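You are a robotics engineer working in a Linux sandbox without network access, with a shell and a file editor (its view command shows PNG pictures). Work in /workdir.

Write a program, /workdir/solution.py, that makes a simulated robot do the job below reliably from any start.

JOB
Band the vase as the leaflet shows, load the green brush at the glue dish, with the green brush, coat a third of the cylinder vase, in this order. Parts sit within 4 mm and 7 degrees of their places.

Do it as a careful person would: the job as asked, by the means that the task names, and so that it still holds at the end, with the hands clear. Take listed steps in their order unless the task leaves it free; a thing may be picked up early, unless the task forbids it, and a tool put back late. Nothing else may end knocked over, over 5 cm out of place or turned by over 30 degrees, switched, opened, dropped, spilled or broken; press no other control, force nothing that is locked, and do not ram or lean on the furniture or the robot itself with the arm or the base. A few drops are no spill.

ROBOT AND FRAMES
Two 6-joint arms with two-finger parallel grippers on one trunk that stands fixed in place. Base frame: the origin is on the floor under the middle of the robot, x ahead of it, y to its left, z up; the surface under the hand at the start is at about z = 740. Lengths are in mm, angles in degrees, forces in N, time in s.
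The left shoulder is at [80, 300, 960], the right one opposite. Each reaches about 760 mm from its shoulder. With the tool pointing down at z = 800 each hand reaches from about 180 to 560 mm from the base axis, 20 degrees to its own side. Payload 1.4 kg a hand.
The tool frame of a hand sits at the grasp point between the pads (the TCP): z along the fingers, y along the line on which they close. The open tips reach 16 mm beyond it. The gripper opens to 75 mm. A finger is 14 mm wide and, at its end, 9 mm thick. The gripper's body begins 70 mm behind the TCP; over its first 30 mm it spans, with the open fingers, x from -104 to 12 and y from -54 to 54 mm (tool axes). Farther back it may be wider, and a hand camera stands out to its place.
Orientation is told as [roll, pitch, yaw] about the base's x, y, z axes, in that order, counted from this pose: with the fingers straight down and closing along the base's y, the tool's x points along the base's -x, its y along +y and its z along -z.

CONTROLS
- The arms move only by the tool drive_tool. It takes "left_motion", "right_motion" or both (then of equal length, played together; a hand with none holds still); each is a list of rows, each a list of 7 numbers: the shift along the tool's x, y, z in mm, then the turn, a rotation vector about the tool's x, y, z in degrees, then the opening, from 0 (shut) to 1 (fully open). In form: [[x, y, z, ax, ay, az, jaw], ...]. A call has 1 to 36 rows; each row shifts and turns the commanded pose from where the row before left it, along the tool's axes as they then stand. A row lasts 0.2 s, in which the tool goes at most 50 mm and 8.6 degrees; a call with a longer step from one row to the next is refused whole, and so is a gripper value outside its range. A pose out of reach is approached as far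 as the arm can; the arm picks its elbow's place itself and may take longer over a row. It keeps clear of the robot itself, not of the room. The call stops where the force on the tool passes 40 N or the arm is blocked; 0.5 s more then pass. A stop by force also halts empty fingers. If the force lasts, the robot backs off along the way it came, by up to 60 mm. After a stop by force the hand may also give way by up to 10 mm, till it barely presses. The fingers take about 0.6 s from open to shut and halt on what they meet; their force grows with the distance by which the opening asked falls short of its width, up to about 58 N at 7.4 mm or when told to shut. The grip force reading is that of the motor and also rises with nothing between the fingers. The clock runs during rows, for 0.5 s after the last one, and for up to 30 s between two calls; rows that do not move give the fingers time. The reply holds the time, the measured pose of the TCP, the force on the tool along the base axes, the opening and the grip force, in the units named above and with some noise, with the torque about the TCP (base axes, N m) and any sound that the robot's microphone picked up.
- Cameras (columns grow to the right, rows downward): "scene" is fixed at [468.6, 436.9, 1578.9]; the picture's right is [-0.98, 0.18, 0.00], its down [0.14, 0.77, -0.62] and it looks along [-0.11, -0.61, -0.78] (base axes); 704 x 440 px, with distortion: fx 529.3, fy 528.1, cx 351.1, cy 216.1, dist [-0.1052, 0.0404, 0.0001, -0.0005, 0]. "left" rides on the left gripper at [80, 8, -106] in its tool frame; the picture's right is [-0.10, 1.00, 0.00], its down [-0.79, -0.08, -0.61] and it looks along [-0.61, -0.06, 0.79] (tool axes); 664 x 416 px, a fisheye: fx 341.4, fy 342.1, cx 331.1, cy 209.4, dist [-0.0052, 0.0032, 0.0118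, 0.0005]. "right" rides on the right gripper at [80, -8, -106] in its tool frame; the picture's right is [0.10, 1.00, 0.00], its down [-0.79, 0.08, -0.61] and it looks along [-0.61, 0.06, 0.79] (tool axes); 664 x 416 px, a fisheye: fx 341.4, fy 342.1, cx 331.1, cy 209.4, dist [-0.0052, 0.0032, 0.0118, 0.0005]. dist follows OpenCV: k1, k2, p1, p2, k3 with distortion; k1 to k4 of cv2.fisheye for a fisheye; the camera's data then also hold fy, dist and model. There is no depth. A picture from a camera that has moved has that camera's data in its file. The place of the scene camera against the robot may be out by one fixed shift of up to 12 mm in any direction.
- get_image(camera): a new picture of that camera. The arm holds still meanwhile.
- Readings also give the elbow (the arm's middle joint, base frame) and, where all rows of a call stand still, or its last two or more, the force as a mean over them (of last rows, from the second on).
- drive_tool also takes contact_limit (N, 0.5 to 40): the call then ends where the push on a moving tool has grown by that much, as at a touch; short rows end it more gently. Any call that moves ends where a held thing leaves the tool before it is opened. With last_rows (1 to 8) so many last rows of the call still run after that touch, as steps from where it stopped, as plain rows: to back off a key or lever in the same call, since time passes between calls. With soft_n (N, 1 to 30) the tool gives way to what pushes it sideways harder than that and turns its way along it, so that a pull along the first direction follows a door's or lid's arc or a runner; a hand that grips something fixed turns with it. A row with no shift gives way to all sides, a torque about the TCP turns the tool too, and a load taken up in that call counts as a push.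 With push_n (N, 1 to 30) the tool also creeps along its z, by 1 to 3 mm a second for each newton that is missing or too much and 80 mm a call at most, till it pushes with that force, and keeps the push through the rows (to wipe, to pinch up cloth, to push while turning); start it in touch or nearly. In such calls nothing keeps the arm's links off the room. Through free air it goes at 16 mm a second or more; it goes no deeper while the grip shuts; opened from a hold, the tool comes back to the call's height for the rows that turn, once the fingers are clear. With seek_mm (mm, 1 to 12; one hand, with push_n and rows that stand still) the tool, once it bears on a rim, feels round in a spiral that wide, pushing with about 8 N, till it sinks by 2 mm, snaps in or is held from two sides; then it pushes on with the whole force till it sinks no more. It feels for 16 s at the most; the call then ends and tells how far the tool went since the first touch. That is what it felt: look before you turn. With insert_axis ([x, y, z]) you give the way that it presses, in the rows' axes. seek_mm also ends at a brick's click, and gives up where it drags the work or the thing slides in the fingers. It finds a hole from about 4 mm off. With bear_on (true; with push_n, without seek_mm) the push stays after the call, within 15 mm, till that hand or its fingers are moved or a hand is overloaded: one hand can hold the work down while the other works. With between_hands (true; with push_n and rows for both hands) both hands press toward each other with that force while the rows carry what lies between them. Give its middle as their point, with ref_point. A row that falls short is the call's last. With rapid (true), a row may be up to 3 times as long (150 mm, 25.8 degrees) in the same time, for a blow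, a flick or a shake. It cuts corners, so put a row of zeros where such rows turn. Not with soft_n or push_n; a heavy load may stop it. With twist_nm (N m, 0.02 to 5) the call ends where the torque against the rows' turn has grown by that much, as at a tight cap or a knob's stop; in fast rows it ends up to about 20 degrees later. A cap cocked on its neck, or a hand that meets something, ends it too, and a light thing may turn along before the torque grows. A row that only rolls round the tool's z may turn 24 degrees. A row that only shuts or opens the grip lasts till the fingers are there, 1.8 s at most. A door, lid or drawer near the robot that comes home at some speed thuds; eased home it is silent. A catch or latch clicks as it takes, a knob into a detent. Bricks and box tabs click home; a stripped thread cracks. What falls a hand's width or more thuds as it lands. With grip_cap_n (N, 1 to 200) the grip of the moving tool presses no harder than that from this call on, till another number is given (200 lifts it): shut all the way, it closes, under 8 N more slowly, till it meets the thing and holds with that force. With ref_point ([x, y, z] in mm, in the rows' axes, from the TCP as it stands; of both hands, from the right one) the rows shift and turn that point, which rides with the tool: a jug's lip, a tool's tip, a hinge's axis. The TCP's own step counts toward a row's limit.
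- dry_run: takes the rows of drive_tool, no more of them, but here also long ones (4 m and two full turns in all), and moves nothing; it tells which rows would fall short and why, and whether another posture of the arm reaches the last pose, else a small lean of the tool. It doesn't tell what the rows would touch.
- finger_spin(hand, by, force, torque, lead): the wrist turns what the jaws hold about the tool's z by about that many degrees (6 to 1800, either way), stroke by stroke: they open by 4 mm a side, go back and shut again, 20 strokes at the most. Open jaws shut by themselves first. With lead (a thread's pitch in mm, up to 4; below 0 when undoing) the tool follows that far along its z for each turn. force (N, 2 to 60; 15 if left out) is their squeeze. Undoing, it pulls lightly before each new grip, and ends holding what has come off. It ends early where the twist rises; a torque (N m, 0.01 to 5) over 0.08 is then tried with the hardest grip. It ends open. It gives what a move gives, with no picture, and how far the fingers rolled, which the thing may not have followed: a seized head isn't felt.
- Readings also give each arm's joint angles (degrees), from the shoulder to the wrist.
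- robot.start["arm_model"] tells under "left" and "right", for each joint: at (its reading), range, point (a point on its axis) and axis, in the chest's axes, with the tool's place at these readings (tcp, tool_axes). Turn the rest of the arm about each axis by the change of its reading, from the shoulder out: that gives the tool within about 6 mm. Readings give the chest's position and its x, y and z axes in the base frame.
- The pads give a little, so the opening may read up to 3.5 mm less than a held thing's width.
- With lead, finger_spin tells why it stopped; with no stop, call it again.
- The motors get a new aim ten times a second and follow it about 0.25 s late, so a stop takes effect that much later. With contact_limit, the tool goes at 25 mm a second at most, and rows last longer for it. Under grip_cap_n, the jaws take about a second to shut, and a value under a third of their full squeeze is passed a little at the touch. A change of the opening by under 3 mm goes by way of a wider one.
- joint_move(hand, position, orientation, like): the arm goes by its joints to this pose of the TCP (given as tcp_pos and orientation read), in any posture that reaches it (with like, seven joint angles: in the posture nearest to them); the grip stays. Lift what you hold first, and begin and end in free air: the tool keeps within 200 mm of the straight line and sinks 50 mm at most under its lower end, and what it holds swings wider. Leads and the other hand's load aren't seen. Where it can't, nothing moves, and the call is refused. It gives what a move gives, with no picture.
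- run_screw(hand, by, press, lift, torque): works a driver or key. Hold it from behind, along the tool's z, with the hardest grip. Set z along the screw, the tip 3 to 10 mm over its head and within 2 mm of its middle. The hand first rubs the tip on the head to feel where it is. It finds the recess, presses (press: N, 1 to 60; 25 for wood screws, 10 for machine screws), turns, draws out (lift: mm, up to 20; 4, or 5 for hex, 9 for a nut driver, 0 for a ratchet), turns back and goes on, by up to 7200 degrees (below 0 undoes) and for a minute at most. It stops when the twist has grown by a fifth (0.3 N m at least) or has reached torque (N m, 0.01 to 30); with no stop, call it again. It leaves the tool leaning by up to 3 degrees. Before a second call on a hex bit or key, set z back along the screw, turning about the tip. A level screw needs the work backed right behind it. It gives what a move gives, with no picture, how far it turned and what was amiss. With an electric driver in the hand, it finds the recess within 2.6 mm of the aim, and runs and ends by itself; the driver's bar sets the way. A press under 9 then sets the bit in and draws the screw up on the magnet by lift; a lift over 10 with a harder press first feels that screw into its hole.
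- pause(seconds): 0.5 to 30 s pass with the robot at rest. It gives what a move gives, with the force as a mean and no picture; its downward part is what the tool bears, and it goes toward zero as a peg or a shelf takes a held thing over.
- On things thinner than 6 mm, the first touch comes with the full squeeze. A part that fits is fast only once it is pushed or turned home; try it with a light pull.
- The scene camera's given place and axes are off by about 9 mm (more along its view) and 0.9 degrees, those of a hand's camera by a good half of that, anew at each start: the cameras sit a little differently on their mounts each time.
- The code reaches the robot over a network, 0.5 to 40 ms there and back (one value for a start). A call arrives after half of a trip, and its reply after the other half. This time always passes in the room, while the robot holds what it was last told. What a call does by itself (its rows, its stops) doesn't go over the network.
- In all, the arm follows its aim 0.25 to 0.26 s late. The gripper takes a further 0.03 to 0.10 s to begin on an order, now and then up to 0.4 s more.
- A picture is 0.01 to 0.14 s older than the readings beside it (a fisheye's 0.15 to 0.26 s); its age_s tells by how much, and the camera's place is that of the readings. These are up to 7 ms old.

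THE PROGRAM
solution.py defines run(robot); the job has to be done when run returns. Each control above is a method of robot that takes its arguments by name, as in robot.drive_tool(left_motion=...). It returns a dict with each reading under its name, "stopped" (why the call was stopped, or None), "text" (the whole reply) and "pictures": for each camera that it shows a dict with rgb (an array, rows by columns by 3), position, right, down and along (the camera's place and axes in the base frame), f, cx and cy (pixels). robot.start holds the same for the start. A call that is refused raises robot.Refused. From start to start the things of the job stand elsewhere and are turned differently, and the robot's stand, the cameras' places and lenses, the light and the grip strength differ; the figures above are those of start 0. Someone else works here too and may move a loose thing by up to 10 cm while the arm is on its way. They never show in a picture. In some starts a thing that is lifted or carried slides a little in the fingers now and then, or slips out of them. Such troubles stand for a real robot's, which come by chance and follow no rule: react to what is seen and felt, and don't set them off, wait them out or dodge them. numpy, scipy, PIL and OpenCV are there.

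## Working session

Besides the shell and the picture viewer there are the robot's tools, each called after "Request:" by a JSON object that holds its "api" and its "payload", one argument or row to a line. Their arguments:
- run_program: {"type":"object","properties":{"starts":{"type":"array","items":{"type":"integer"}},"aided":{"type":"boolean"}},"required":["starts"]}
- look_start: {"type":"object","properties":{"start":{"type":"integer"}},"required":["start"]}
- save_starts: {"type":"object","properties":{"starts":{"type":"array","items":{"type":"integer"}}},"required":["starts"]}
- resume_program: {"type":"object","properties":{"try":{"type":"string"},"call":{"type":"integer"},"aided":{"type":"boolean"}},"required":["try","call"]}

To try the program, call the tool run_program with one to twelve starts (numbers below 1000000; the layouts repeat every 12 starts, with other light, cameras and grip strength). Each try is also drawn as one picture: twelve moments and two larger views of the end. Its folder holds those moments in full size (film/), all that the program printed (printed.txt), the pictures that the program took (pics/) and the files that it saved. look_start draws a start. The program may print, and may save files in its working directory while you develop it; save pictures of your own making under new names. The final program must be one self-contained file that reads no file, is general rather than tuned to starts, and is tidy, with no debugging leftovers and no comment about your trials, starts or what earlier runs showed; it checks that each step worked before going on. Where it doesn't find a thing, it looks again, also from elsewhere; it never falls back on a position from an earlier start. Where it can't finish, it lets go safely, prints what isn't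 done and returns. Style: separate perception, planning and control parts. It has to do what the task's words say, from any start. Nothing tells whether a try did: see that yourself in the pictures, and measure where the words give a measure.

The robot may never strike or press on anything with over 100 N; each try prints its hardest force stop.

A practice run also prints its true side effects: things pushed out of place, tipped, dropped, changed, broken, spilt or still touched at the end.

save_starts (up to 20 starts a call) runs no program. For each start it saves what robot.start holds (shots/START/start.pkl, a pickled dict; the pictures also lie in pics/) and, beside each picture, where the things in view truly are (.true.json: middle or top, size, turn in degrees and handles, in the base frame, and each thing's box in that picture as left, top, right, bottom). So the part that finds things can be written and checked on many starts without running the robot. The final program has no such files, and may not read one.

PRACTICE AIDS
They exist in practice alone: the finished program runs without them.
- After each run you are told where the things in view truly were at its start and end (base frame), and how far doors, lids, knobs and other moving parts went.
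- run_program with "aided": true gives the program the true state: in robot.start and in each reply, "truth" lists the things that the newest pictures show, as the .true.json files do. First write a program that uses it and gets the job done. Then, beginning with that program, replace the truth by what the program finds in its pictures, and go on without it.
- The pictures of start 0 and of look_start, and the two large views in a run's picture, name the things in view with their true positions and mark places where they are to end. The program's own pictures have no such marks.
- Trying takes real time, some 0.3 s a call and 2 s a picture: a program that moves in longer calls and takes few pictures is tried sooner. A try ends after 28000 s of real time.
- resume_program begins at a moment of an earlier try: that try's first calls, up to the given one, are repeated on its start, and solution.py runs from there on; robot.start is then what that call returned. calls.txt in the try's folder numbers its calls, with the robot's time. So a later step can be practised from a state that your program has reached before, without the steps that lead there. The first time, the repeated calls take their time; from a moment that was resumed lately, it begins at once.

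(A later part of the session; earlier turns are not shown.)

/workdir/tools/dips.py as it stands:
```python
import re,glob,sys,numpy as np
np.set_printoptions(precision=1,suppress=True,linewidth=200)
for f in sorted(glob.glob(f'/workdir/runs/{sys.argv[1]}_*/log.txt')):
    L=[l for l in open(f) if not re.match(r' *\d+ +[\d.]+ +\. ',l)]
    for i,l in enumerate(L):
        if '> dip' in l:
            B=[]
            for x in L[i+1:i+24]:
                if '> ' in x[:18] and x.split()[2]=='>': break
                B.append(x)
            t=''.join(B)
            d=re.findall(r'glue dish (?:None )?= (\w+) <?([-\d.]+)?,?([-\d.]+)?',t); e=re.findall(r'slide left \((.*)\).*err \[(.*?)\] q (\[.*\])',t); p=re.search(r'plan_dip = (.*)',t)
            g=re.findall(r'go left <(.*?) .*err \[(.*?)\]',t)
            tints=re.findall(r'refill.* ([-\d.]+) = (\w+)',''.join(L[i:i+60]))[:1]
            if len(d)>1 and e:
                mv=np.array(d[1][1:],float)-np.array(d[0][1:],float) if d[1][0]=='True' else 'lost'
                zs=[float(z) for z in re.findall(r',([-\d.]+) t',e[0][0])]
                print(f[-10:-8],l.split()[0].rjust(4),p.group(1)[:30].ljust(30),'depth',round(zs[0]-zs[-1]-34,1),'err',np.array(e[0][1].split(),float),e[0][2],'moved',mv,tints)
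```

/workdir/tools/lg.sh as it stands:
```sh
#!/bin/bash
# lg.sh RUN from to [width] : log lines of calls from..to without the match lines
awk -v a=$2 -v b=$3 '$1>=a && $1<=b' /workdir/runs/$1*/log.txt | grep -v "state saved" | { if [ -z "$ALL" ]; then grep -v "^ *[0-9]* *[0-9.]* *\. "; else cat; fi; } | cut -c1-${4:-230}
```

```bash
cd /workdir; cat src/54_grasps.py | head -70; cat tools/dry.py; grep -n "def spread_about" -A12 src/*.py; grep -n "class Match" -A32 src/30_view.py
```

```text
# ======================================================================================
# Planning: how to take the parts and where to build
# ======================================================================================

HOVER, LIFT = 22.0, 35.0
FINGER_GRACE = 12.0
SPINS = np.arange(0, 360, 10.0)


@dataclass
class Grasp:
    """How to take a thing: its pose in the tool frame, the range of the fingers' opening on it and their opening before,
    from how far back along them to come, and how the hand's camera may correct that pose."""
    in_hand: np.ndarray
    widths: tuple
    dislike: float = 0.0
    opening: float = FULL_OPENING
    hand: str = ""
    stand_off: float = 60.0
    spread: tuple = GRIP_SPREAD
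    for_painting: bool = False

    def holds_at(self, opening):
        return self.widths[0] < opening < self.widths[1]


def hold(tilt, height, in_tool):
    """A round thing's pose in the frame of a tilted tool, where its axis at some height passes a point."""
    return pose(position=in_tool) @ inverse(pose(tool_rotation(0, tilt), height * Z))


def clasps(kind):
    """The ways to hold a round thing across its middle."""
    widths = kind.grip_width - 3.5, kind.grip_width + 3.5
    if kind is VASE:
        for tilt in (25, 35, 45, 55):
            under_palm = (60 - kind.radius * math.sin(tilt * RAD)) / math.cos(tilt * RAD)
            yield Grasp(hold(tilt, kind.height - under_palm, -2 * X), widths, abs(tilt - 27) / 5)
        for tilt, height in itertools.product((63, 70, 77, 84, 88, 92), (64, 72, 80)):
            yield Grasp(hold(tilt, height, 7 * Z - 2 * X), widths, tilt / 6)
    else:
        for tilt, higher in itertools.product((-15, -5, 5, 15, 25, 35, 45), (0, 3)):
            yield Grasp(hold(tilt, max(kind.height - 1, 19) + higher, -4 * X), widths, abs(tilt - 30) / 4 + higher)


def pinches(band):
    """The ways to hold a band by its wall, upright or leaning outward, which need less room but only serve to move it."""
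    for tilt, lean, side in itertools.product((-20, -10, 5, 20), (0, 15), (-1, 1)):
        at_wall = pose(tool_rotation(0, tilt, -side * lean), (0, side * (band.radius - 4), max(22, 21 + tilt / 5) + lean / 7))
        yield Grasp(pose(position=-10 * X) @ inverse(at_wall), (0.6, 13.0), abs(tilt - 10) / 6 + lean / 2, opening=36.0)


def squared(kind, in_hand, grasp):
    """A thing's pose in the tool frame once the closing fingers have pushed it square between them."""
    def turned(frame):
        axis = frame[:3, 2 if kind.radius else 0]
        return pose(turn(turn_between(axis, axis * (1, 0, 1)))) @ frame
    aside = 0 if kind is BRUSH else turned(grasp.in_hand)[1, 3]
    return shifted(turned(in_hand), (aside - turned(in_hand)[1, 3]) * Y)


def slip_between(before, after):
    """How far a held thing has slid through the fingers, and by what angle it has turned in them."""
    return np.array([length((after @ inverse(before))[:3, 3]), length(difference(after, before)[3:])])


def spun(frame, spin):
    return frame @ pose(turn(spin * Z))


"""Kinematic dry run of the whole job with perfect perception. dry.py STATE [seed]"""
import sys, os, glob; os.chdir('/tmp')
exec(open(os.environ.get('SOL', '/workdir/solution.py')).read()); R=type('R',(),dict(count=0,t=0,truth={}))()
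class Dummy: pass
CALLS=[0]; NOTES=[]
def follow(self, path, speed=210.0, free=True): self.goal = self.joints = path[-1].copy(); self.side = np.zeros(6); CALLS[0] += 1
Arm.follow = follow
Arm.wait = lambda s, rows=2: None
def grip(s, opening): s.jaw = opening; s.opening = opening if opening else float(np.mean(s.grasp.widths))
Arm.grip = grip
def wiggle(s, j, a): s.joints = s.joints.copy(); s.joints[j] = a
Arm.wiggle = wiggle
def ts(s, a): s.joints = s.joints.copy(); s.joints[1] += a
Arm.turn_shoulder = ts
Worker.look = lambda s, camera, learn=True: Dummy()
Scene.confirm = lambda s, v, k, spread=None: True
Scene.in_hand = lambda s, v, k, tool, guess, spread: guess
Scene.from_aside = lambda s, v, p, k, guess, spread: (v, guess)
def check_seat(s, v, k, *a): s.places[k] = s.places[SEATS[k].base] @ pose(position=SEATS[k].rest * Z); s.seated.add(k); return True
Scene.check_seat = check_seat
def measure(s, views, tool, doubt):
    part = tool @ s.seen['left'][0]; base = s.scene.places[s.seat.base]
    return carry(base, s.seat.mouth * Z) - part[:3, 3], turn_between(part[:3, 2], base[:3, 2])
Approach.measure = measure
GLUE=[0.0]; JOB=[None]
def bristle_tint(view, brush): return -0.9 + (0 if JOB[0].coat.dry is None else 0.87 * (1 - 0.172 * 0.085 * len(JOB[0].coat.unreckoned)) * GLUE[0])
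_dip = Painter.dip
def dip(s): _dip(s); GLUE[0] = 1
Painter.dip = dip
def note(*a): NOTES.append(' '.join(map(brief, a)))
def wrap_(owner, name, f):
    g = owner[name] if isinstance(owner, dict) else getattr(owner, name)
    def h(*a, **k):
        t = time.process_time(); r = g(*a, **k); f(r, time.process_time() - t, *a); return r
    owner.__setitem__(name, h) if isinstance(owner, dict) else setattr(owner, name, h)
G = globals()
wrap_(Builder, 'take', lambda r, t, s, k, g: note('take', k.name[:4], g.hand[0], f't{180 - tilt_of(g.in_hand):.0f} o{g.opening:.0f} d{g.dislike:.0f}'))
wrap_(Builder, 'set_down', lambda r, t, s, *a: note('set'))
wrap_(Builder, 'watch', lambda r, t, s, h, p, *a: note(f'watch d{length((s.tool(h) @ s.calibration.mount[h])[:3,3] - p):.0f}'))
wrap_(G, 'plan_handover', lambda r, t, *a: note('hand', None if r is None else local(JOB[0].calibration.board, r[0][:3, 3]).round(), f'{t:.0f}s'))
wrap_(G, 'plan_showing', lambda r, t, *a: note('show', None if r is None else local(JOB[0].calibration.board, r[0][:3, 3]).round(), f'{t:.0f}s'))
wrap_(G, 'plan_sweep', lambda r, t, *a: note('sweep', len(r)))
wrap_(G, 'plan_laying', lambda r, t, *a: note('lay', None if r is None else f'{length((r - JOB[0].brush_home)[:2, 3]):.0f} dz{(r - JOB[0].brush_home)[2, 3]:.0f} sl{math.degrees(math.asin(r[2, 0])):.0f}'))
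def fresh(path):
    job = load_job(path); upgrade(job); JOB[0] = job; GLUE[0] = 0; NOTES.clear(); CALLS[0] = 0
    job.coat = Coat(); job.setbacks = 0
    for a in job.arms.values(): a.side = np.zeros(6)
    return job
def go(job):
    global print
    t = time.process_time(); keep = dict(job.scene.places)
    def locate():
        for k in job.missing(): job.scene.places[k] = job.scene.traces.get(k, keep.get(k))
    job.locate = locate
    def print(*a): note(*a) if not a[0].startswith(('The vase', 'By the')) else None
    try: job.work()
    except Exception: note(traceback.format_exc())
    print = _print
    return f'{"OK " if job.inspected else "BAD"} sb{job.setbacks} calls{CALLS[0]} cpu{time.process_time() - t:.0f} | ' + ' | '.join(NOTES)
STATES = {0:'033_start60/state_14',1:'033_start61/state_14',2:'033_start62/state_14',3:'033_start63/state_14',4:'033_start64/state_15',5:'033_start65/state_14',6:'033_start66/state_14',7:'033_start67/state_23',8:'033_start68/state_14',9:'033_start69/state_14',10:'033_start70/state_14'}
if __name__ == '__main__' and len(sys.argv) > 1:
    for k in sys.argv[1:]:
        job = fresh(f'/workdir/runs/{STATES[int(k)]}.pkl')
        print(k, job.missing() and [m.name for m in job.missing()] or '', go(job), flush=True)
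src/30_view.py:268:def spread_about(pivot, spread, frame):
src/30_view.py-269-    """Covariance of a frame that shifts and turns with these standard deviations in a pivot's frame."""
src/30_view.py-270-    about = transport(pivot[:3, 3], frame[:3, 3]) @ np.kron(np.eye(2), pivot[:3, :3])
src/30_view.py-271-    return about @ np.diag(np.square(spread)) @ about.T
src/30_view.py-272-
src/30_view.py-273-
176:class Match:
177-    """A pose fitted to pictures: `support` is the share of the seen outline that met an edge."""
178-    pose: np.ndarray
179-    support: float = 0.0
180-    seen: int = 0
181-    information: np.ndarray = field(default_factory=lambda: np.zeros((6, 6)))
182-
183-    @property
184-    def evidence(self):
185-        """How many more outline points met an edge than would by chance; it ranks rival poses of one thing."""
186-        return (self.support - CHANCE_SUPPORT) * self.seen
187-
188-    @property
189-    def merit(self):
190-        """How far the match stands out from chance."""
191-        return self.evidence / math.sqrt(self.seen + 1e-9)
192-
193-    def outdoes(self, other):
194-        return self.evidence > 1.1 * max(other.evidence, 0) + 1.5
195-
196-    def covariance_at(self, point, prior):
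197-        """How uncertain the fit leaves a point of the thing."""
198-        about = transport(self.pose[:3, 3], point)[:3]
199-        return about @ np.linalg.solve(np.eye(6) + prior @ self.information / PIXEL_SPREAD ** 2, prior) @ about.T
200-
201-
202-def edges_near(view, outline, frame, covariance, peaks=5):
203-    """For each outline point: its pixel shift per step of the frame, and the edges along its normal."""
204-    points, pixels, normals = outline.in_view(view, frame)
205-    slope = np.stack([((view.project(points + 0.2 * axis) - pixels) * normals).sum(1) for axis in (X, Y, Z)], 1) / 0.2
206-    jacobian = np.c_[slope, np.cross(points - frame[:3, 3], slope) * RAD]
207-    visible = view.sees(points, pixels)
208-    jacobian, pixels, normals, outline = jacobian[visible], pixels[visible], normals[visible], outline.only(visible)
```

```bash
cd /workdir; python tools/dips.py 038; grep -n "not taken up" runs/038_*/log.txt
```

```text
runs/038_start84/log.txt:1360: 395  894.9 PRINT Setback in 'see that the brush has taken up glue': the brush has not taken up glue.
runs/038_start85/log.txt:971: 298  664.5 PRINT Setback in 'see that the brush has taken up glue': the brush has not taken up glue.
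runs/038_start86/log.txt:449: 159  316.9 PRINT Setback in 'see that the brush has taken up glue': the brush has not taken up glue.
```

```bash
cd /workdir; tools/lg.sh 038_start84 370 396 260; echo ------; tools/lg.sh 038_start85 272 299 260
```

```text
 370  833.4  look left V108 glas:[410.0, -246.0, 780.0]t0 cyli:[410.0, -246.0, 870.0]t0 gree:[441.0, -67.0, 964.0]t105
 370  833.4  confirm (V108) vase [4.  4.  3.  0.5 0.5 0. ] = True <412.5,-247.8,798.6 t0.1 y0>
 370  833.4  in_hand (V108) brush <464.6,-14.8,981.1 t62.6 y31> <-14.4,-0.1,61.1 t88.9 y180> (1.50 1.00 0.00 1.50 3.00 2.00) = <-15.5,-1.0,61.0 t89.2 y-178>
 371  836.7  slide left (<454.7,-62.8,966.9 t62.6 y36> <460.3,-76.1,967.2 t62.6 y36>) 40 = None err [-2.57  2.55 -0.44  0.1  -0.04  0.22] q [-30.  40.  68.  43. 151.  79.]
 372  838.0  slide left (<462.1,-76.9,967.9 t62.6 y36>) 40 = None err [-3.26  3.05 -1.31  0.3   0.19  0.38] q [-30.  41.  67.  43. 151.  79.]
 372  838.0  PRESS 126.00 50 18 120.00 sunk 2.14 z 119.03 az 108.95
 373  841.3  slide left (<462.9,-77.3,890.2 t62.6 y36>) 40 = None err [-2.98  1.28  7.5  -0.83 -0.15 -0.21] q [-30.  44.  77.  28. 152.  79.]
 373  841.3  PRESS 126.00 50 18 42.00 sunk 4.47 z 52.87 az 111.76
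 374  843.8  slide left (<454.6,-62.9,888.9 t62.6 y36> <465.7,-14.9,902.8 t62.6 y36>) 70 = None err [-2.55  3.26 -2.32  0.19 -0.23  0.57] q [-23.  40.  82.  40. 153.  92.]
 374  843.8 > examine
 375  848.3  go left <438.9,47.6,888.7 t67.9 y143> = None err [-3.43  2.07  0.56  0.6  -0.34 -0.01] q [-37.  14. 141. -44.  84.   1.]
 376  848.3  look left V109 glas:[410.0, -246.0, 780.0]t0 cyli:[410.0, -246.0, 870.0]t0 gree:[483.0, 21.0, 880.0]t86
 376  848.3  in_hand (V109) brush <435.5,49.6,889.3 t67.9 y141> <-15.5,-1.0,61.0 t89.2 y-178> (1.50 1.00 0.00 1.50 3.00 2.00) = <-15.2,-0.2,60.9 t86.9 y180> cpu1.1
 378  853.4    (board not matched)
 378  853.4  look right V110
 378  853.4  in_hand (V110) brush <435.5,49.6,889.4 t67.9 y141> <-15.2,-0.2,60.9 t86.9 y180> (3.00 0.30 5.00 0.30 4.00 1.00) = <-15.1,-1.0,62.8 t86.3 y-177> cpu1.3
 378  853.4  RAW [172.15 176.72 185.23] [180. 171. 159.]
 378  853.4  bristle_tint = 0.07
 379  859.3  go right <275.0,-320.0,985.0 t0.0 y180> = None err [-0.85 -0.12 -0.36  0.16 -0.12  0.15] q [ -5.  -2. 107.  77.  89.  -7.]
 380  859.3  look left V111 glas:[410.0, -246.0, 780.0]t0 cyli:[410.0, -246.0, 870.0]t0 gree:[483.0, 21.0, 880.0]t86
 380  859.3  in_hand (V111) brush <435.4,49.6,889.6 t67.9 y141> <-15.1,-1.0,62.8 t86.3 y-177> (1.50 1.00 0.00 1.50 3.00 2.00) = <-17.4,-0.4,62.5 t86.2 y-179>
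 380  859.3 examine = 0.07
 380  859.3 reckon Coat 0.07 = None {share:0.29 sweeps:2 harder:0.00 to_do:(138.00 150.00 162.00 174.00 186.00 198.00 210.00 222.00) unreckoned:() strokes_left:0 dipped:False dry:-0.86 full:0.09 spent:0.07}
 380  859.3 > dip
 380  859.3  plan_dip = <5.9,-5.2,8.2 t52.0 y-42>
 382  866.3  go left <556.6,108.1,925.2 t26.0 y117> = None err [-2.15  1.75  2.55 -0.39 -0.18  0.31] q [-21.  43.  60.  51.  98.  37.]
 383  866.3  look left V112
 383  866.3  confirm (V112) glue dish None = True <626.0,37.7,739.1 t0.3 y-3>
 383  866.3  in_hand (V112) brush <554.6,109.8,927.9 t26.3 y118> <-17.4,-0.4,62.5 t86.2 y-179> (1.50 1.00 0.00 1.50 3.00 2.00) = <-15.5,0.1,63.6 t86.0 y180>
 384  871.5  slide left <552.9,107.0,911.7 t30.2 y165> 40 = None err [ 0.42  2.07  0.94 -0.39 -0.43  0.08] q [-15.  46.  59.  49. 110.  -0.]
 385  873.2  slide left <552.9,107.0,896.7 t30.2 y165> 40 = None err [ 2.21  2.08  5.72 -0.14 -0.89  0.22] q [-15.  46.  61.  46. 109.  -0.]
 386  875.0  slide left <552.9,107.0,882.7 t30.2 y165> 40 = None err [ 0.76  1.49  1.88  0.04 -0.43  0.15] q [-15.  47.  64.  43. 109.  -0.]
 388  878.6  slide left <552.9,107.0,924.7 t30.2 y165> 50 = None err [-2.5   1.6  -4.77  0.1   0.64  0.04] q [-15.  47.  56.  53. 109.  -0.]
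 389  878.6  look left V113
 389  878.6  confirm (V113) glue dish = True <625.9,37.6,739.0 t0.5 y-3>
 389  878.6 > check_load
 389  878.6  > examine
 390  883.7   go left <435.0,45.9,888.6 t70.3 y-157> = None err [-1.82  0.79 -2.39  0.65  0.52 -0.06] q [-30.  16. 143. -50.  94. -26.]
 391  883.7   look left V114 glas:[410.0, -246.0, 780.0]t0 cyli:[410.0, -246.0, 870.0]t0 gree:[482.0, 21.0, 877.0]t56
 391  883.7   in_hand (V114) brush <433.2,46.6,886.3 t69.5 y-158> <-15.5,0.1,63.6 t86.0 y180> (1.50 1.00 0.00 1.50 3.00 2.00) = <-17.3,-0.2,63.3 t87.1 y180> cpu1.5
 393  889.4     (board not matched)
 393  889.4   look right V115
 393  889.4   in_hand (V115) brush <432.9,46.6,886.2 t69.5 y-158> <-17.3,-0.2,63.3 t87.1 y180> (3.00 0.30 5.00 0.30 4.00 1.00) = <-14.1,0.3,57.1 t86.9 y178>
 393  889.4   RAW [205.13 208.43 214.04] [163. 154. 144.]
 393  889.4   bristle_tint = 0.04
 394  894.9   go right <275.0,-320.0,985.0 t0.0 y180> = None err [ 0.18 -1.02 -2.36  0.05 -0.02  0.25] q [ -5.  -2. 107.  76.  89.  -7.]
 395  894.9   look left V116 glas:[410.0, -246.0, 780.0]t0 cyli:[410.0, -246.0, 870.0]t0 gree:[482.0, 21.0, 877.0]t56
 395  894.9   in_hand (V116) brush <432.7,46.6,886.2 t69.5 y-158> <-14.1,0.3,57.1 t86.9 y178> (1.50 1.00 0.00 1.50 3.00 2.00) = <-15.8,-0.3,57.0 t86.2 y-179>
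 395  894.9  examine = 0.04
 395  894.9  refill Coat 0.04 = False {share:0.29 sweeps:2 harder:0.00 to_do:(138.00 150.00 162.00 174.00 186.00 198.00 210.00 222.00) unreckoned:() strokes_left:0 dipped:False dry:-0.86 full:0.09 spent:0.07}
 395  894.9 PRINT Setback in 'see that the brush has taken up glue': the brush has not taken up glue.
 395  894.9 > recover
------
 272  606.6  slide left (<317.8,-27.8,955.5 t34.3 y-178> <280.8,-16.6,985.7 t34.3 y-178>) 70 = None err [ 0.09  0.    0.67 -0.15  0.01  0.2 ] q [-63.   8.  97.  51.  63. -59.]
 272  606.6 > brush_stripe
 273  609.6  go left <273.7,-55.3,1063.7 t34.8 y-157> = None err [-0.11 -0.63 -0.33 -0.    0.24  0.04] q [-67.  20.  63.  79.  58. -83.]
 274  609.6  look left V91 glas:[452.0, -74.0, 780.0]t0 cyli:[453.0, -74.0, 870.0]t0 gree:[318.0, -52.0, 1017.0]t75
 274  609.6  confirm (V91) vase [4.  4.  3.  0.5 0.5 0. ] = True <461.5,-74.7,798.6 t0.9 y-0>
 274  609.6  in_hand (V91) brush <273.6,-56.0,1063.3 t34.5 y-157> <-15.9,-0.1,63.5 t86.5 y-179> (1.50 1.00 0.00 1.50 3.00 2.00) = <-16.1,-0.1,63.2 t86.2 y-179>
 275  613.0  slide left (<313.8,-57.7,1033.6 t33.9 y-157> <323.1,-69.0,1034.0 t33.9 y-157>) 40 = None err [-1.71  3.27 -2.66  0.94  0.36 -0.19] q [-61.  25.  63.  72.  61. -76.]
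 276  614.4  slide left (<323.8,-71.4,1035.2 t33.9 y-157>) 40 = None err [-1.03  3.4  -1.86  0.86  0.42  0.15] q [-61.  26.  61.  73.  61. -76.]
 276  614.4  PRESS 120.00 -36 42 120.00 sunk 1.58 z 118.93 az 124.39
 277  617.5  slide left (<323.1,-73.3,957.8 t33.9 y-157>) 40 = None err [-2.31  7.87 -1.81  1.49  0.62  0.49] q [-62.  24.  82.  55.  60. -77.]
 277  617.5  PRESS 120.00 -36 42 42.00 sunk -3.52 z 41.31 az 123.28
 278  620.1  slide left (<312.8,-58.4,955.6 t33.9 y-157> <274.2,-55.1,985.7 t33.9 y-157>) 70 = None err [ 0.93  1.31 -2.2   0.21  0.28  0.3 ] q [-67.  16.  86.  60.  59. -82.]
 278  620.1 > examine
 279  624.6  go left <476.8,143.3,894.1 t63.7 y122> = None err [-1.29  0.99  1.49  0.16 -0.15 -0.11] q [-22.  10. 140. -35.  93.  16.]
 280  624.6  look left V92 glas:[452.0, -74.0, 780.0]t0 cyli:[453.0, -74.0, 870.0]t0 gree:[525.0, 106.0, 882.0]t99
 280  624.6  in_hand (V92) brush <475.5,144.3,895.6 t63.8 y122> <-16.1,-0.1,63.2 t86.2 y-179> (1.50 1.00 0.00 1.50 3.00 2.00) = <-15.3,0.2,63.7 t87.5 y179>
 282  629.8    (board not matched)
 282  629.8  look right V93
 282  629.8  in_hand (V93) brush <475.5,144.7,895.4 t63.8 y122> <-15.3,0.2,63.7 t87.5 y179> (3.00 0.30 5.00 0.30 4.00 1.00) = <-19.8,-0.4,69.4 t87.1 y-179> cpu1.0
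 282  629.8  RAW [123.97 121.82 126.15] [156. 146. 138.]
 282  629.8  bristle_tint = 0.02
 283  635.9  go right <275.0,-320.0,985.0 t0.0 y180> = None err [-0.51  0.1   1.51 -0.15 -0.32  0.02] q [ -4.   0. 105.  80.  92.  -8.]
 284  635.9  look left V94 glas:[452.0, -74.0, 780.0]t0 cyli:[453.0, -74.0, 870.0]t0 gree:[525.0, 107.0, 882.0]t99
 284  635.9  in_hand (V94) brush <475.4,144.8,895.2 t63.8 y122> <-19.8,-0.4,69.4 t87.1 y-179> (1.50 1.00 0.00 1.50 3.00 2.00) = <-18.6,-0.2,69.7 t87.9 y179>
 284  635.9 examine = 0.02
 284  635.9 reckon Coat 0.02 = None {share:0.15 sweeps:1 harder:0.00 to_do:(144.00 156.00 168.00 180.00 192.00 204.00 216.00 228.00) unreckoned:() strokes_left:0 dipped:False dry:-0.81 full:0.10 spent:0.02}
 284  635.9 > dip
 284  635.9  plan_dip = <11.9,-16.4,10.5 t32.0 y-54>
 285  640.3  go left <611.5,208.3,887.4 t45.4 y131> = None err [ 0.5   1.67 -2.38  0.14 -0.02  0.08] q [ -8.  37.  86.  12. 106.  28.]
 286  640.3  look left V95
 286  640.3  confirm (V95) glue dish None = True <719.8,134.4,739.4 t0.2 y20>
 286  640.3  in_hand (V95) brush <611.8,209.8,885.0 t45.3 y131> <-18.6,-0.2,69.7 t87.9 y179> (1.50 1.00 0.00 1.50 3.00 2.00) = <-20.1,-1.1,69.2 t87.3 y-178>
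 287  642.1  slide left <612.0,210.0,874.5 t44.1 y133> 40 = None err [-1.    2.06 -2.03  0.24  0.17  0.3 ] q [ -8.  39.  86.  13. 105.  27.]
 288  643.6  slide left <612.0,210.0,859.5 t44.1 y133> 40 = None err [ 0.59  1.12  0.73 -0.03 -0.13  0.03] q [ -8.  40.  87.  10. 105.  27.]
 289  645.2  slide left <612.0,210.0,847.5 t44.1 y133> 40 = None err [ 1.31  0.53  0.08 -0.08 -0.24  0.07] q [ -8.  41.  88.   7. 105.  27.]
 291  648.7  slide left <612.0,210.0,887.5 t44.1 y133> 50 = None err [ 1.34  0.34  2.16 -0.18 -0.61 -0.01] q [ -8.  37.  85.  15. 105.  27.]
 292  648.7  look left V96
 292  648.7  confirm (V96) glue dish = True <720.1,133.9,739.5 t0.3 y19>
 292  648.7 > check_load
 292  648.7  > examine
 293  652.5   go left <471.1,148.0,892.5 t64.2 y130> = None err [ 0.65  0.56  2.08 -0.16 -0.24  0.06] q [-21.   9. 142. -37.  95.  11.]
 294  652.5   look left V97 glas:[452.0, -74.0, 780.0]t0 cyli:[453.0, -74.0, 870.0]t0 gree:[522.0, 111.0, 882.0]t94
 294  652.5   in_hand (V97) brush <471.8,148.6,894.6 t64.5 y130> <-20.1,-1.1,69.2 t87.3 y-178> (1.50 1.00 0.00 1.50 3.00 2.00) = <-18.3,-0.2,69.7 t87.9 y180>
 296  658.2     (board not matched)
 296  658.2   look right V98
 296  658.2   in_hand (V98) brush <471.6,148.6,894.6 t64.5 y130> <-18.3,-0.2,69.7 t87.9 y180> (3.00 0.30 5.00 0.30 4.00 1.00) = <-19.7,-1.4,67.2 t87.3 y-177> cpu1.1
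 296  658.2   RAW [140.17 137.97 142.72] [162. 151. 143.]
 296  658.2   bristle_tint = 0.02
 297  664.5   go right <275.0,-320.0,985.0 t0.0 y180> = None err [ 0.64 -1.01  0.43 -0.07 -0.32  0.02] q [ -4.   1. 105.  80.  92.  -8.]
 298  664.5   look left V99 glas:[452.0, -74.0, 780.0]t0 cyli:[453.0, -74.0, 870.0]t0 gree:[522.0, 111.0, 882.0]t94
 298  664.5   in_hand (V99) brush <471.5,148.5,894.6 t64.5 y130> <-19.7,-1.4,67.2 t87.3 y-177> (1.50 1.00 0.00 1.50 3.00 2.00) = <-18.0,-0.3,67.7 t88.2 y179>
 298  664.5  examine = 0.02
 298  664.5  refill Coat 0.02 = False {share:0.15 sweeps:1 harder:0.00 to_do:(144.00 156.00 168.00 180.00 192.00 204.00 216.00 228.00) unreckoned:() strokes_left:0 dipped:False dry:-0.81 full:0.10 spent:0.02}
 298  664.5 PRINT Setback in 'see that the brush has taken up glue': the brush has not taken up glue.
 298  664.5 > recover
```

```bash
cd /workdir; tools/lg.sh 038_start86 120 185 260; for s in 84 85 86 87 88 89 90 91 92 93 94 95; do echo "== $s"; grep -E "refill|  reckon [-0-9.]+ =| reckon [-0-9.]+ =" runs/038_start$s/log.txt | sed -E 's/to_do:\([^)]*\)//; s/unreckoned:\([^)]*\)//' | cut -c1-200; done
```

```text
 120  244.5     slide right <401.7,-85.8,811.6 t4.3 y-89> 60 = None err [-1.05 -0.33 -2.58  0.02  0.21  0.08] q [ 36.  39.  91.  46.  85. -58.]
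 121  244.5     look right V48
 121  244.5     confirm (V48) brush None = True <401.9,-85.0,774.4 t1.6 y-89>
 122  246.7     slide right <401.8,-83.3,778.3 t4.4 y-89> 40 True = None err [-0.07 -0.87 -0.58  0.07  0.11 -0.01] q [ 36.  43.  93.  40.  85. -58.]
 123  247.8     grip Arm 0 = None 10.50
 124  249.8    slide right <401.6,-84.1,812.7 t4.5 y-89> = None err [ 2.14  1.28  2.38  0.26 -0.33 -0.07] q [ 36.  39.  90.  47.  85. -58.]
 125  249.8    look right V49 glas:[525.0, -75.0, 780.0]t0 cyli:[525.0, -75.0, 870.0]t0 gree:[402.0, -84.0, 809.0]t2
 125  249.8    in_hand (V49) brush <403.8,-82.9,815.1 t4.8 y-89> <1.1,0.0,3.3 t5.7 y-0> (2.50 1.00 2.50 1.50 4.00 1.50) = <0.4,-0.2,4.2 t4.5 y0>
 125  249.8  > hand_over right (Grasp(left tilt90 [-13.77   0.    61.06] off70 open40) Grasp(left tilt90 [-13.77   0.    61.06] off70 open40))
 125  249.8   plan_handover = (<486.1,173.1,849.5 t49.7 y-52> Grasp(left tilt90 [-13.77   0.    61.06] off70 open40)) cpu3.8
 126  257.1   go right <484.7,170.0,852.1 t53.9 y-48> = None err [ 0.73 -2.45 -4.73 -0.5   0.64 -0.38] q [ 45.  52.  77.   0.  67. -64.]
 127  257.1   look right V50 glas:[525.0, -75.0, 780.0]t0 cyli:[525.0, -75.0, 870.0]t0 gree:[486.0, 169.0, 842.0]t51
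 127  257.1   in_hand (V50) brush <485.4,167.6,847.4 t53.3 y-49> <0.4,-0.2,4.2 t4.5 y0> (2.50 1.00 2.50 1.50 4.00 1.50) = <0.1,-0.6,5.1 t4.6 y1> cpu1.1
 127  257.1   > close_on brush Grasp(left tilt90 [-13.77   0.    61.06] off70 open40) arr(6, 6)
 128  259.5    grip Arm 40.00 = None 39.80
 129  262.4    go left <429.2,262.3,920.5 t51.4 y-176> = None err [-1.53  1.63 -2.43  0.69  0.49  0.27] q [ 13.  19. 108.  36. 138.   7.]
 130  262.4    look left V51
 130  262.4    confirm (V51) brush arr(6, 6) = True <487.4,172.2,844.1 t49.1 y-53>
 131  264.6    slide left <439.9,241.2,899.5 t51.9 y-176> 60 = None err [ 0.62  0.04 -0.19 -0.25  0.05 -0.06] q [  9.  21. 111.  26. 138.   2.]
 132  264.6    look left V52
 132  264.6    confirm (V52) brush arr(6, 6) = True <487.9,172.3,844.6 t49.1 y-53>
 133  267.0    slide left <453.5,214.2,875.9 t52.2 y-175> 40 True = None err [ 0.69  0.1   3.33 -0.59 -0.08 -0.21] q [  5.  24. 113.  16. 137.  -4.]
 134  268.3    slide left <453.5,214.2,875.9 t52.2 y-175> 20 False = None err [ 0.89 -0.49  2.68 -0.66 -0.18 -0.05] q [  5.  24. 113.  15. 137.  -5.]
 135  269.5    grip Arm 0 = None 6.90
 136  270.6   grip Arm 34.00 = None 34.30
 136  270.6   > withdraw right 75.00
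 138  279.6   go right <275.0,-320.0,985.0 t0.0 y180> = None err [-0.85  1.04  1.45  0.18  0.03  0.22] q [ -5.  -3. 107.  77.  89.  -8.] cpu1.1
 139  279.6   look left V53 glas:[525.0, -75.0, 780.0]t0 cyli:[525.0, -75.0, 870.0]t0 gree:[488.0, 165.0, 842.0]t51
 139  279.6   in_hand (V53) brush <454.4,213.6,877.4 t52.7 y-175> <-11.1,0.0,62.0 t90.0 y180> (1.50 1.00 0.00 1.50 3.00 2.00) = <-10.5,0.2,61.9 t89.6 y179>
 139  279.6  hand_over = True
 139  279.6 > examine
 139  279.6  plan_showing = (<550.5,56.9,858.0 t26.0 y-30> [ 35.19  15.93 104.74   9.92  74.23 -15.12]) cpu2.8
 140  285.4  go left <419.1,132.7,932.2 t54.2 y153> = None err [ 0.34 -1.62 -0.8  -0.13 -0.19 -0.1 ] q [-24.  -4. 136.  -8.  96.  -3.]
 141  285.4  look left V54 glas:[525.0, -75.0, 780.0]t0 cyli:[525.0, -75.0, 870.0]t0 gree:[470.0, 99.0, 901.0]t91
 141  285.4  in_hand (V54) brush <419.5,131.1,931.4 t54.5 y153> <-10.5,0.2,61.9 t89.6 y179> (1.50 1.00 0.00 1.50 3.00 2.00) = <-9.6,0.3,62.0 t89.8 y179>
 143  289.1    (board not matched)
 143  289.1  look right V55
 143  289.1  in_hand (V55) brush <419.5,131.1,931.5 t54.4 y153> <-9.6,0.3,62.0 t89.8 y179> (3.00 0.30 5.00 0.30 4.00 1.00) = <-12.0,0.6,68.4 t89.6 y178> cpu1.0
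 143  289.1  RAW [105.56  71.99  42.8 ] [239. 216. 192.]
 143  289.1  bristle_tint = -0.90
 144  294.0  go right <275.0,-320.0,985.0 t0.0 y180> = None err [ 0.72  0.42  0.86  0.08 -0.1   0.01] q [ -5.  -3. 107.  76.  89.  -8.]
 145  294.0  look left V56 glas:[525.0, -75.0, 780.0]t0 cyli:[525.0, -75.0, 870.0]t0 gree:[470.0, 99.0, 901.0]t91
 145  294.0  in_hand (V56) brush <419.4,130.9,931.6 t54.4 y152> <-12.0,0.6,68.4 t89.6 y178> (1.50 1.00 0.00 1.50 3.00 2.00) = <-12.1,0.2,68.4 t89.9 y180>
 145  294.0 examine = -0.90
 145  294.0 > dip
 145  294.0  plan_dip = <4.0,-16.8,8.8 t47.0 y-76>
 146  297.5  go left <379.2,272.7,919.6 t34.7 y175> = None err [ 1.83 -1.11  0.39 -0.24 -0.55  0.13] q [ -5.  -9. 132.  20.  90.  -6.]
 147  297.5  look left V57
 147  297.5  confirm (V57) glue dish None = True <482.7,263.6,740.2 t0.2 y72>
 147  297.5  in_hand (V57) brush <381.0,271.8,919.6 t35.2 y176> <-12.1,0.2,68.4 t89.9 y180> (1.50 1.00 0.00 1.50 3.00 2.00) = <-12.9,0.5,68.6 t89.6 y178>
 148  299.2  slide left <377.2,272.3,906.5 t35.7 y176> 40 = None err [-1.41  0.67 -2.11  0.05  0.39 -0.06] q [ -5.  -9. 136.  16.  90.  -6.]
 149  300.8  slide left <377.2,272.3,891.5 t35.7 y176> 40 = None err [-0.12  0.39  0.26 -0.04 -0.07  0.02] q [ -5.  -8. 138.  12.  90.  -6.]
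 150  302.3  slide left <377.2,272.3,877.5 t35.7 y176> 40 = None err [-0.38  0.02 -0.24  0.01  0.16 -0.04] q [ -5.  -6. 140.   9.  90.  -6.]
 152  306.0  slide left <377.2,272.3,919.5 t35.7 y176> 50 = None err [ 2.17 -0.51  0.33  0.01 -0.35 -0.1 ] q [ -5. -10. 133.  19.  90.  -6.]
 153  306.0  look left V58
 153  306.0  confirm (V58) glue dish = True <484.6,262.9,738.3 t0.3 y72>
 153  306.0 > check_load
 153  306.0  > examine
 154  308.7   go left <412.2,136.6,931.6 t56.4 y151> = None err [-0.06 -0.25  0.66  0.03 -0.05 -0.06] q [-23.  -7. 140. -11.  96.  -1.]
 155  308.7   look left V59 glas:[525.0, -75.0, 780.0]t0 cyli:[525.0, -75.0, 870.0]t0 gree:[463.0, 103.0, 904.0]t88
 155  308.7   in_hand (V59) brush <412.1,136.4,932.3 t56.5 y150> <-12.9,0.5,68.6 t89.6 y178> (1.50 1.00 0.00 1.50 3.00 2.00) = <-12.8,0.1,68.6 t89.8 y180>
 157  312.4     (board not matched)
 157  312.4   look right V60
 157  312.4   in_hand (V60) brush <412.2,136.4,932.3 t56.6 y150> <-12.8,0.1,68.6 t89.8 y180> (3.00 0.30 5.00 0.30 4.00 1.00) = <-12.3,0.3,70.3 t89.9 y179>
 157  312.4   RAW [110.17  74.46  43.56] [241. 218. 194.]
 157  312.4   bristle_tint = -0.93
 158  316.9   go right <275.0,-320.0,985.0 t0.0 y180> = None err [-0.56  0.   -0.25 -0.03 -0.01  0.01] q [ -5.  -3. 107.  76.  89.  -8.]
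 159  316.9   look left V61 glas:[525.0, -75.0, 780.0]t0 cyli:[525.0, -75.0, 870.0]t0 gree:[463.0, 103.0, 903.0]t88
 159  316.9   in_hand (V61) brush <412.1,136.4,932.0 t56.5 y150> <-12.3,0.3,70.3 t89.9 y179> (1.50 1.00 0.00 1.50 3.00 2.00) = <-11.6,0.2,70.3 t89.7 y180>
 159  316.9  examine = -0.93
 159  316.9  refill Coat -0.93 = False {share:0.00 sweeps:0 harder:0.00 to_do:() unreckoned:() strokes_left:0 dipped:False dry:-0.90 full:None spent:None}
 159  316.9 PRINT Setback in 'see that the brush has taken up glue': the brush has not taken up glue.
 159  316.9 > recover
 161  318.8  > back_out left
 161  318.8  > back_out right
 161  318.8 > dip
 161  318.8  plan_dip = <3.9,-16.9,8.8 t47.0 y-77>
 162  322.2  go left <381.1,272.4,921.4 t34.3 y173> = None err [ 0.98  0.54 -1.25 -0.01 -0.07  0.16] q [ -6.  -9. 131.  21.  89.  -4.]
 163  322.2  look left V62
 163  322.2  confirm (V62) glue dish None = True <484.4,262.8,738.3 t0.3 y72>
 163  322.2  in_hand (V62) brush <382.1,273.1,920.1 t34.4 y173> <-11.6,0.2,70.3 t89.7 y180> (1.50 1.00 0.00 1.50 3.00 2.00) = <-12.8,0.8,70.2 t89.6 y180>
 164  323.9  slide left <380.4,271.5,908.1 t33.8 y172> 40 = None err [ 0.13  0.37  1.31 -0.17 -0.16  0.11] q [ -6.  -8. 133.  19.  89.  -4.]
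 165  325.7  slide left <380.4,271.5,893.1 t33.8 y172> 40 = None err [-0.35  0.04 -0.05 -0.03  0.15  0.07] q [ -6.  -6. 135.  15.  89.  -4.]
 166  327.4  slide left <380.4,271.5,876.1 t33.8 y172> 40 = None err [ 0.94  0.09  1.05 -0.18 -0.22  0.2 ] q [ -6.  -4. 138.  11.  89.  -4.]
 168  331.1  slide left <380.4,271.5,921.1 t33.8 y172> 50 = None err [ 1.34 -0.44  0.24 -0.23 -0.42  0.12] q [ -6.  -9. 131.  22.  89.  -3.]
 169  331.1  look left V63
 169  331.1  confirm (V63) glue dish = True <485.3,262.5,738.2 t0.4 y72>
 169  331.1 > check_load
 169  331.1  > examine
 170  333.8   go left <411.5,136.4,934.3 t55.0 y146> = None err [-1.3  -0.29 -0.09  0.03  0.05 -0.19] q [-24.  -7. 139.  -8.  95.   1.]
 171  333.8   look left V64 glas:[525.0, -75.0, 780.0]t0 cyli:[525.0, -75.0, 870.0]t0 gree:[460.0, 103.0, 904.0]t91
 171  333.8   in_hand (V64) brush <410.2,136.1,934.2 t54.9 y145> <-12.8,0.8,70.2 t89.6 y180> (1.50 1.00 0.00 1.50 3.00 2.00) = <-12.5,0.1,70.2 t89.5 y-180>
 173  337.5     (board not matched)
 173  337.5   look right V65
 173  337.5   in_hand (V65) brush <410.1,136.1,934.0 t54.9 y145> <-12.5,0.1,70.2 t89.5 y-180> (3.00 0.30 5.00 0.30 4.00 1.00) = <-12.4,-0.0,70.4 t89.4 y-179>
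 173  337.5   RAW [127.97 123.21 121.84] [243. 221. 197.]
 173  337.5   bristle_tint = -0.05
 174  341.9   go right <275.0,-320.0,985.0 t0.0 y180> = None err [-1.16 -0.4  -0.15  0.17  0.1  -0.09] q [ -5.  -3. 107.  76.  89.  -8.]
 175  341.9   look left V66 glas:[525.0, -75.0, 780.0]t0 cyli:[525.0, -75.0, 870.0]t0 gree:[460.0, 103.0, 903.0]t91
 175  341.9   in_hand (V66) brush <410.0,136.0,933.9 t54.9 y145> <-12.4,-0.0,70.4 t89.4 y-179> (1.50 1.00 0.00 1.50 3.00 2.00) = <-12.6,0.1,70.4 t89.4 y-179>
 175  341.9  examine = -0.05
 175  341.9  refill Coat -0.05 = True {share:0.00 sweeps:0 harder:0.00 to_do:() unreckoned:() strokes_left:10 dipped:False dry:-0.90 full:-0.05 spent:None}
 175  341.9 > brush_stripe
 175  341.9  plan_sweep = (12.00 24.00 36.00 48.00 60.00 72.00 84.00 96.00) cpu2.7
 176  349.6  go left <561.5,158.4,948.7 t73.4 y76> = None err [-0.94  0.21 -2.73  1.    0.45  0.2 ] q [  0.  50.  58.  62. 162.  81.]
 177  349.6  look left V67 glas:[525.0, -75.0, 780.0]t0 cyli:[525.0, -75.0, 870.0]t0 gree:[563.0, 90.0, 935.0]t92
 177  349.6  confirm (V67) vase [4.  4.  3.  0.5 0.5 0. ] = True <527.1,-73.7,798.3 t0.7 y0>
 177  349.6  in_hand (V67) brush <560.6,158.6,946.0 t72.3 y78> <-12.6,0.1,70.4 t89.4 y-179> (1.50 1.00 0.00 1.50 3.00 2.00) = <-10.1,0.9,70.9 t89.8 y-180>
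 178  353.1  slide left (<552.6,110.7,941.1 t75.3 y78> <538.1,106.8,941.2 t75.3 y78>) 40 = None err [ 1.01 -0.09 -0.31 -0.1  -0.47 -0.12] q [ -6.  40.  81.  29. 163.  60.]
 178  353.1  PRESS 12.00 -14 8 120.00 sunk 4.20 z 119.95 az 12.68
 179  356.2  slide left (<534.1,107.4,863.3 t75.3 y78>) 40 = None err [ 6.22  2.42  1.05 -0.13 -1.48  0.24] q [ -5.  47.  88.  14. 163.  60.]
 179  356.2  PRESS 12.00 -14 8 42.00 sunk 1.20 z 43.69 az 18.88
 180  358.8  slide left (<552.9,111.6,863.1 t75.3 y78> <558.8,158.3,869.4 t75.3 y78>) 70 = None err [ 2.57  0.45 -1.14 -0.05 -0.32 -0.19] q [  1.  57.  66.  51. 165.  83.]
 180  358.8 > brush_stripe
 181  361.8  go left <509.3,159.0,947.5 t75.3 y121> = None err [ 1.11  0.35  0.51 -0.29 -0.51 -0.29] q [  0.  27. 103.   8. 161.  39.]
 182  361.8  look left V68 glas:[525.0, -75.0, 780.0]t0 cyli:[524.0, -75.0, 870.0]t0 gree:[526.0, 92.0, 940.0]t84
 182  361.8  confirm (V68) vase [4.  4.  3.  0.5 0.5 0. ] = True <526.9,-73.4,799.1 t0.4 y0>
 182  361.8  in_hand (V68) brush <510.4,159.3,948.1 t75.7 y120> <-10.1,0.9,70.9 t89.8 y-180> (1.50 1.00 0.00 1.50 3.00 2.00) = <-15.5,-1.3,70.3 t83.4 y-178>
 183  367.2  slide left (<516.9,114.2,941.5 t74.5 y40> <503.6,107.3,941.5 t74.5 y40>) 40 = None err [ 2.11  1.46 -2.8   0.18  0.15  0.48] q [-10.  19. 124. -26. 146.  57.]
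 184  368.5  slide left (<500.8,106.6,941.6 t74.5 y40>) 40 = None err [ 2.53  2.49 -2.36  0.27  0.13  0.54] q [-10.  18. 124. -26. 146.  57.]
 184  368.5  PRESS 24.00 -14 8 120.00 sunk 2.69 z 116.75 az 30.99
 185  371.7  slide left (<499.6,106.7,863.6 t74.5 y40>) 40 = None err [ 5.55  2.7   1.34  0.21 -0.81  0.6 ] q [-10.  32. 128. -44. 146.  57.]
 185  371.7  PRESS 24.00 -14 8 42.00 sunk 0.90 z 43.36 az 28.92
== 84
 170  374.8  refill Coat 0.09 = True {share:0.00 sweeps:0 harder:0.00   strokes_left:10 dipped:False dry:-0.86 full:0.09 spent:None}
 246  553.4  refill Coat 0.09 = True {share:0.10 sweeps:1 harder:0.00   strokes_left:10 dipped:False dry:-0.86 full:0.09 spent:0.03}
 313  703.6  refill Coat 0.09 = True {share:0.25 sweeps:1 harder:0.00   strokes_left:10 dipped:False dry:-0.86 full:0.09 spent:0.00}
 395  894.9  refill Coat 0.04 = False {share:0.29 sweeps:2 harder:0.00   strokes_left:0 dipped:False dry:-0.86 full:0.09 spent:0.07}
 412  929.7  refill Coat 0.09 = True {share:0.29 sweeps:2 harder:0.00   strokes_left:10 dipped:False dry:-0.86 full:0.09 spent:0.07}
 480 1083.1  refill Coat 0.09 = True {share:0.32 sweeps:2 harder:0.00   strokes_left:10 dipped:False dry:-0.86 full:0.09 spent:0.07}
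 557 1257.6  refill Coat 0.09 = True {share:0.35 sweeps:3 harder:0.00   strokes_left:10 dipped:False dry:-0.86 full:0.09 spent:0.07}
== 85
 169  366.7  refill Coat 0.10 = True {share:0.00 sweeps:0 harder:0.00   strokes_left:10 dipped:False dry:-0.81 full:0.10 spent:None}
 221  486.2  refill Coat 0.10 = True {share:0.00 sweeps:0 harder:0.00   strokes_left:10 dipped:False dry:-0.81 full:0.10 spent:None}
 298  664.5  refill Coat 0.02 = False {share:0.15 sweeps:1 harder:0.00   strokes_left:0 dipped:False dry:-0.81 full:0.10 spent:0.02}
 314  694.2  refill Coat 0.10 = True {share:0.15 sweeps:1 harder:0.00   strokes_left:10 dipped:False dry:-0.81 full:0.10 spent:0.02}
 388  863.9  refill Coat 0.10 = True {share:0.30 sweeps:1 harder:0.00   strokes_left:10 dipped:False dry:-0.81 full:0.10 spent:0.01}
 464 1042.7  refill Coat 0.10 = True {share:0.37 sweeps:2 harder:0.00   strokes_left:10 dipped:False dry:-0.81 full:0.10 spent:0.06}
== 86
 159  316.9  refill Coat -0.93 = False {share:0.00 sweeps:0 harder:0.00   strokes_left:0 dipped:False dry:-0.90 full:None spent:None}
 175  341.9  refill Coat -0.05 = True {share:0.00 sweeps:0 harder:0.00   strokes_left:10 dipped:False dry:-0.90 full:-0.05 spent:None}
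 251  517.1  refill Coat -0.05 = True {share:0.11 sweeps:1 harder:0.00   strokes_left:10 dipped:False dry:-0.90 full:-0.05 spent:-0.11}
 328  682.6  refill Coat -0.05 = True {share:0.25 sweeps:1 harder:0.00   strokes_left:10 dipped:False dry:-0.90 full:-0.05 spent:-0.12}
 342  705.0  refill Coat -0.03 = True {share:0.25 sweeps:1 harder:0.00   strokes_left:10 dipped:False dry:-0.90 full:-0.03 spent:-0.12}
 447  949.3  refill Coat -0.02 = True {share:0.34 sweeps:2 harder:0.00   strokes_left:10 dipped:False dry:-0.90 full:-0.02 spent:-0.08}
 617 1405.3  refill Coat -0.06 = True {share:0.34 sweeps:2 harder:0.00   strokes_left:10 dipped:False dry:-0.90 full:-0.06 spent:None}
 671 1527.1  refill Coat -0.05 = True {share:0.34 sweeps:2 harder:0.00   strokes_left:10 dipped:False dry:-0.90 full:-0.05 spent:-0.06}
== 87
 158  337.7  refill Coat -0.01 = True {share:0.00 sweeps:0 harder:0.00   strokes_left:10 dipped:False dry:-0.87 full:-0.01 spent:None}
 235  508.4  refill Coat -0.02 = True {share:0.13 sweeps:1 harder:0.00   strokes_left:10 dipped:False dry:-0.87 full:-0.02 spent:-0.08}
 306  661.8  refill Coat -0.02 = True {share:0.28 sweeps:1 harder:0.00   strokes_left:10 dipped:False dry:-0.87 full:-0.02 spent:-0.10}
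 382  830.4  refill Coat -0.01 = True {share:0.36 sweeps:2 harder:0.00   strokes_left:10 dipped:False dry:-0.87 full:-0.01 spent:-0.06}
== 88
 229  527.6  refill Coat 0.08 = True {share:0.00 sweeps:0 harder:0.00   strokes_left:10 dipped:False dry:-0.80 full:0.08 spent:None}
== 89
 184  407.6  refill Coat 0.13 = True {share:0.00 sweeps:0 harder:0.00   strokes_left:10 dipped:False dry:-0.80 full:0.13 spent:None}
 259  577.9  refill Coat 0.13 = True {share:0.19 sweeps:1 harder:0.00   strokes_left:10 dipped:False dry:-0.80 full:0.13 spent:0.02}
 334  743.2  refill Coat 0.13 = True {share:0.34 sweeps:1 harder:0.00   strokes_left:10 dipped:False dry:-0.80 full:0.13 spent:0.04}
 410  915.0  refill Coat 0.11 = True {share:0.36 sweeps:2 harder:0.00   strokes_left:10 dipped:False dry:-0.80 full:0.11 spent:0.11}
== 90
 154  318.6  refill Coat 0.02 = True {share:0.00 sweeps:0 harder:0.00   strokes_left:10 dipped:False dry:-0.89 full:0.02 spent:None}
 242  536.1  refill Coat 0.03 = True {share:0.21 sweeps:1 harder:0.00   strokes_left:10 dipped:False dry:-0.89 full:0.03 spent:-0.10}
 307  680.0  refill Coat 0.03 = True {share:0.26 sweeps:1 harder:0.00   strokes_left:10 dipped:False dry:-0.89 full:0.03 spent:0.00}
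== 91
 155  328.0  refill Coat 0.19 = True {share:0.00 sweeps:0 harder:0.00   strokes_left:10 dipped:False dry:-0.72 full:0.19 spent:None}
 233  503.0  refill Coat 0.19 = True {share:0.20 sweeps:1 harder:0.00   strokes_left:10 dipped:False dry:-0.72 full:0.19 spent:0.07}
 310  673.6  refill Coat 0.19 = True {share:0.36 sweeps:1 harder:0.00   strokes_left:10 dipped:False dry:-0.72 full:0.19 spent:0.10}
 336  729.5  refill Coat 0.19 = True {share:0.36 sweeps:1 harder:0.00   strokes_left:10 dipped:False dry:-0.72 full:0.19 spent:0.19}
== 92
 183  373.4  refill Coat 0.08 = True {share:0.00 sweeps:0 harder:0.00   strokes_left:10 dipped:False dry:-0.85 full:0.08 spent:None}
 266  574.8  refill Coat 0.08 = True {share:0.15 sweeps:1 harder:0.00   strokes_left:10 dipped:False dry:-0.85 full:0.08 spent:-0.02}
 339  738.6  refill Coat 0.08 = True {share:0.30 sweeps:1 harder:0.00   strokes_left:10 dipped:False dry:-0.85 full:0.08 spent:-0.01}
 434  995.3  refill Coat 0.08 = True {share:0.37 sweeps:2 harder:0.00   strokes_left:10 dipped:False dry:-0.85 full:0.08 spent:0.04}
== 93
 157  317.8  refill Coat 0.08 = True {share:0.00 sweeps:0 harder:0.00   strokes_left:10 dipped:False dry:-0.82 full:0.08 spent:None}
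 278  592.6  refill Coat 0.09 = True {share:0.21 sweeps:1 harder:0.00   strokes_left:10 dipped:False dry:-0.82 full:0.09 spent:-0.04}
== 94
 187  397.2  refill Coat 0.05 = True {share:0.00 sweeps:0 harder:0.00   strokes_left:10 dipped:False dry:-0.86 full:0.05 spent:None}
 262  567.8  refill Coat 0.06 = True {share:0.16 sweeps:1 harder:0.00   strokes_left:10 dipped:False dry:-0.86 full:0.06 spent:-0.04}
 335  733.9  refill Coat 0.05 = True {share:0.33 sweeps:1 harder:0.00   strokes_left:10 dipped:False dry:-0.86 full:0.05 spent:-0.04}
 422  949.4  refill Coat 0.05 = True {share:0.36 sweeps:2 harder:0.00   strokes_left:10 dipped:False dry:-0.86 full:0.05 spent:0.03}
== 95
 210  433.0  refill Coat 0.08 = True {share:0.00 sweeps:0 harder:0.00   strokes_left:10 dipped:False dry:-0.74 full:0.08 spent:None}
 286  606.0  refill Coat 0.09 = True {share:0.14 sweeps:1 harder:0.00   strokes_left:10 dipped:False dry:-0.74 full:0.09 spent:0.01}
 364  776.2  refill Coat 0.08 = True {share:0.35 sweeps:1 harder:0.00   strokes_left:10 dipped:False dry:-0.74 full:0.08 spent:-0.02}
```

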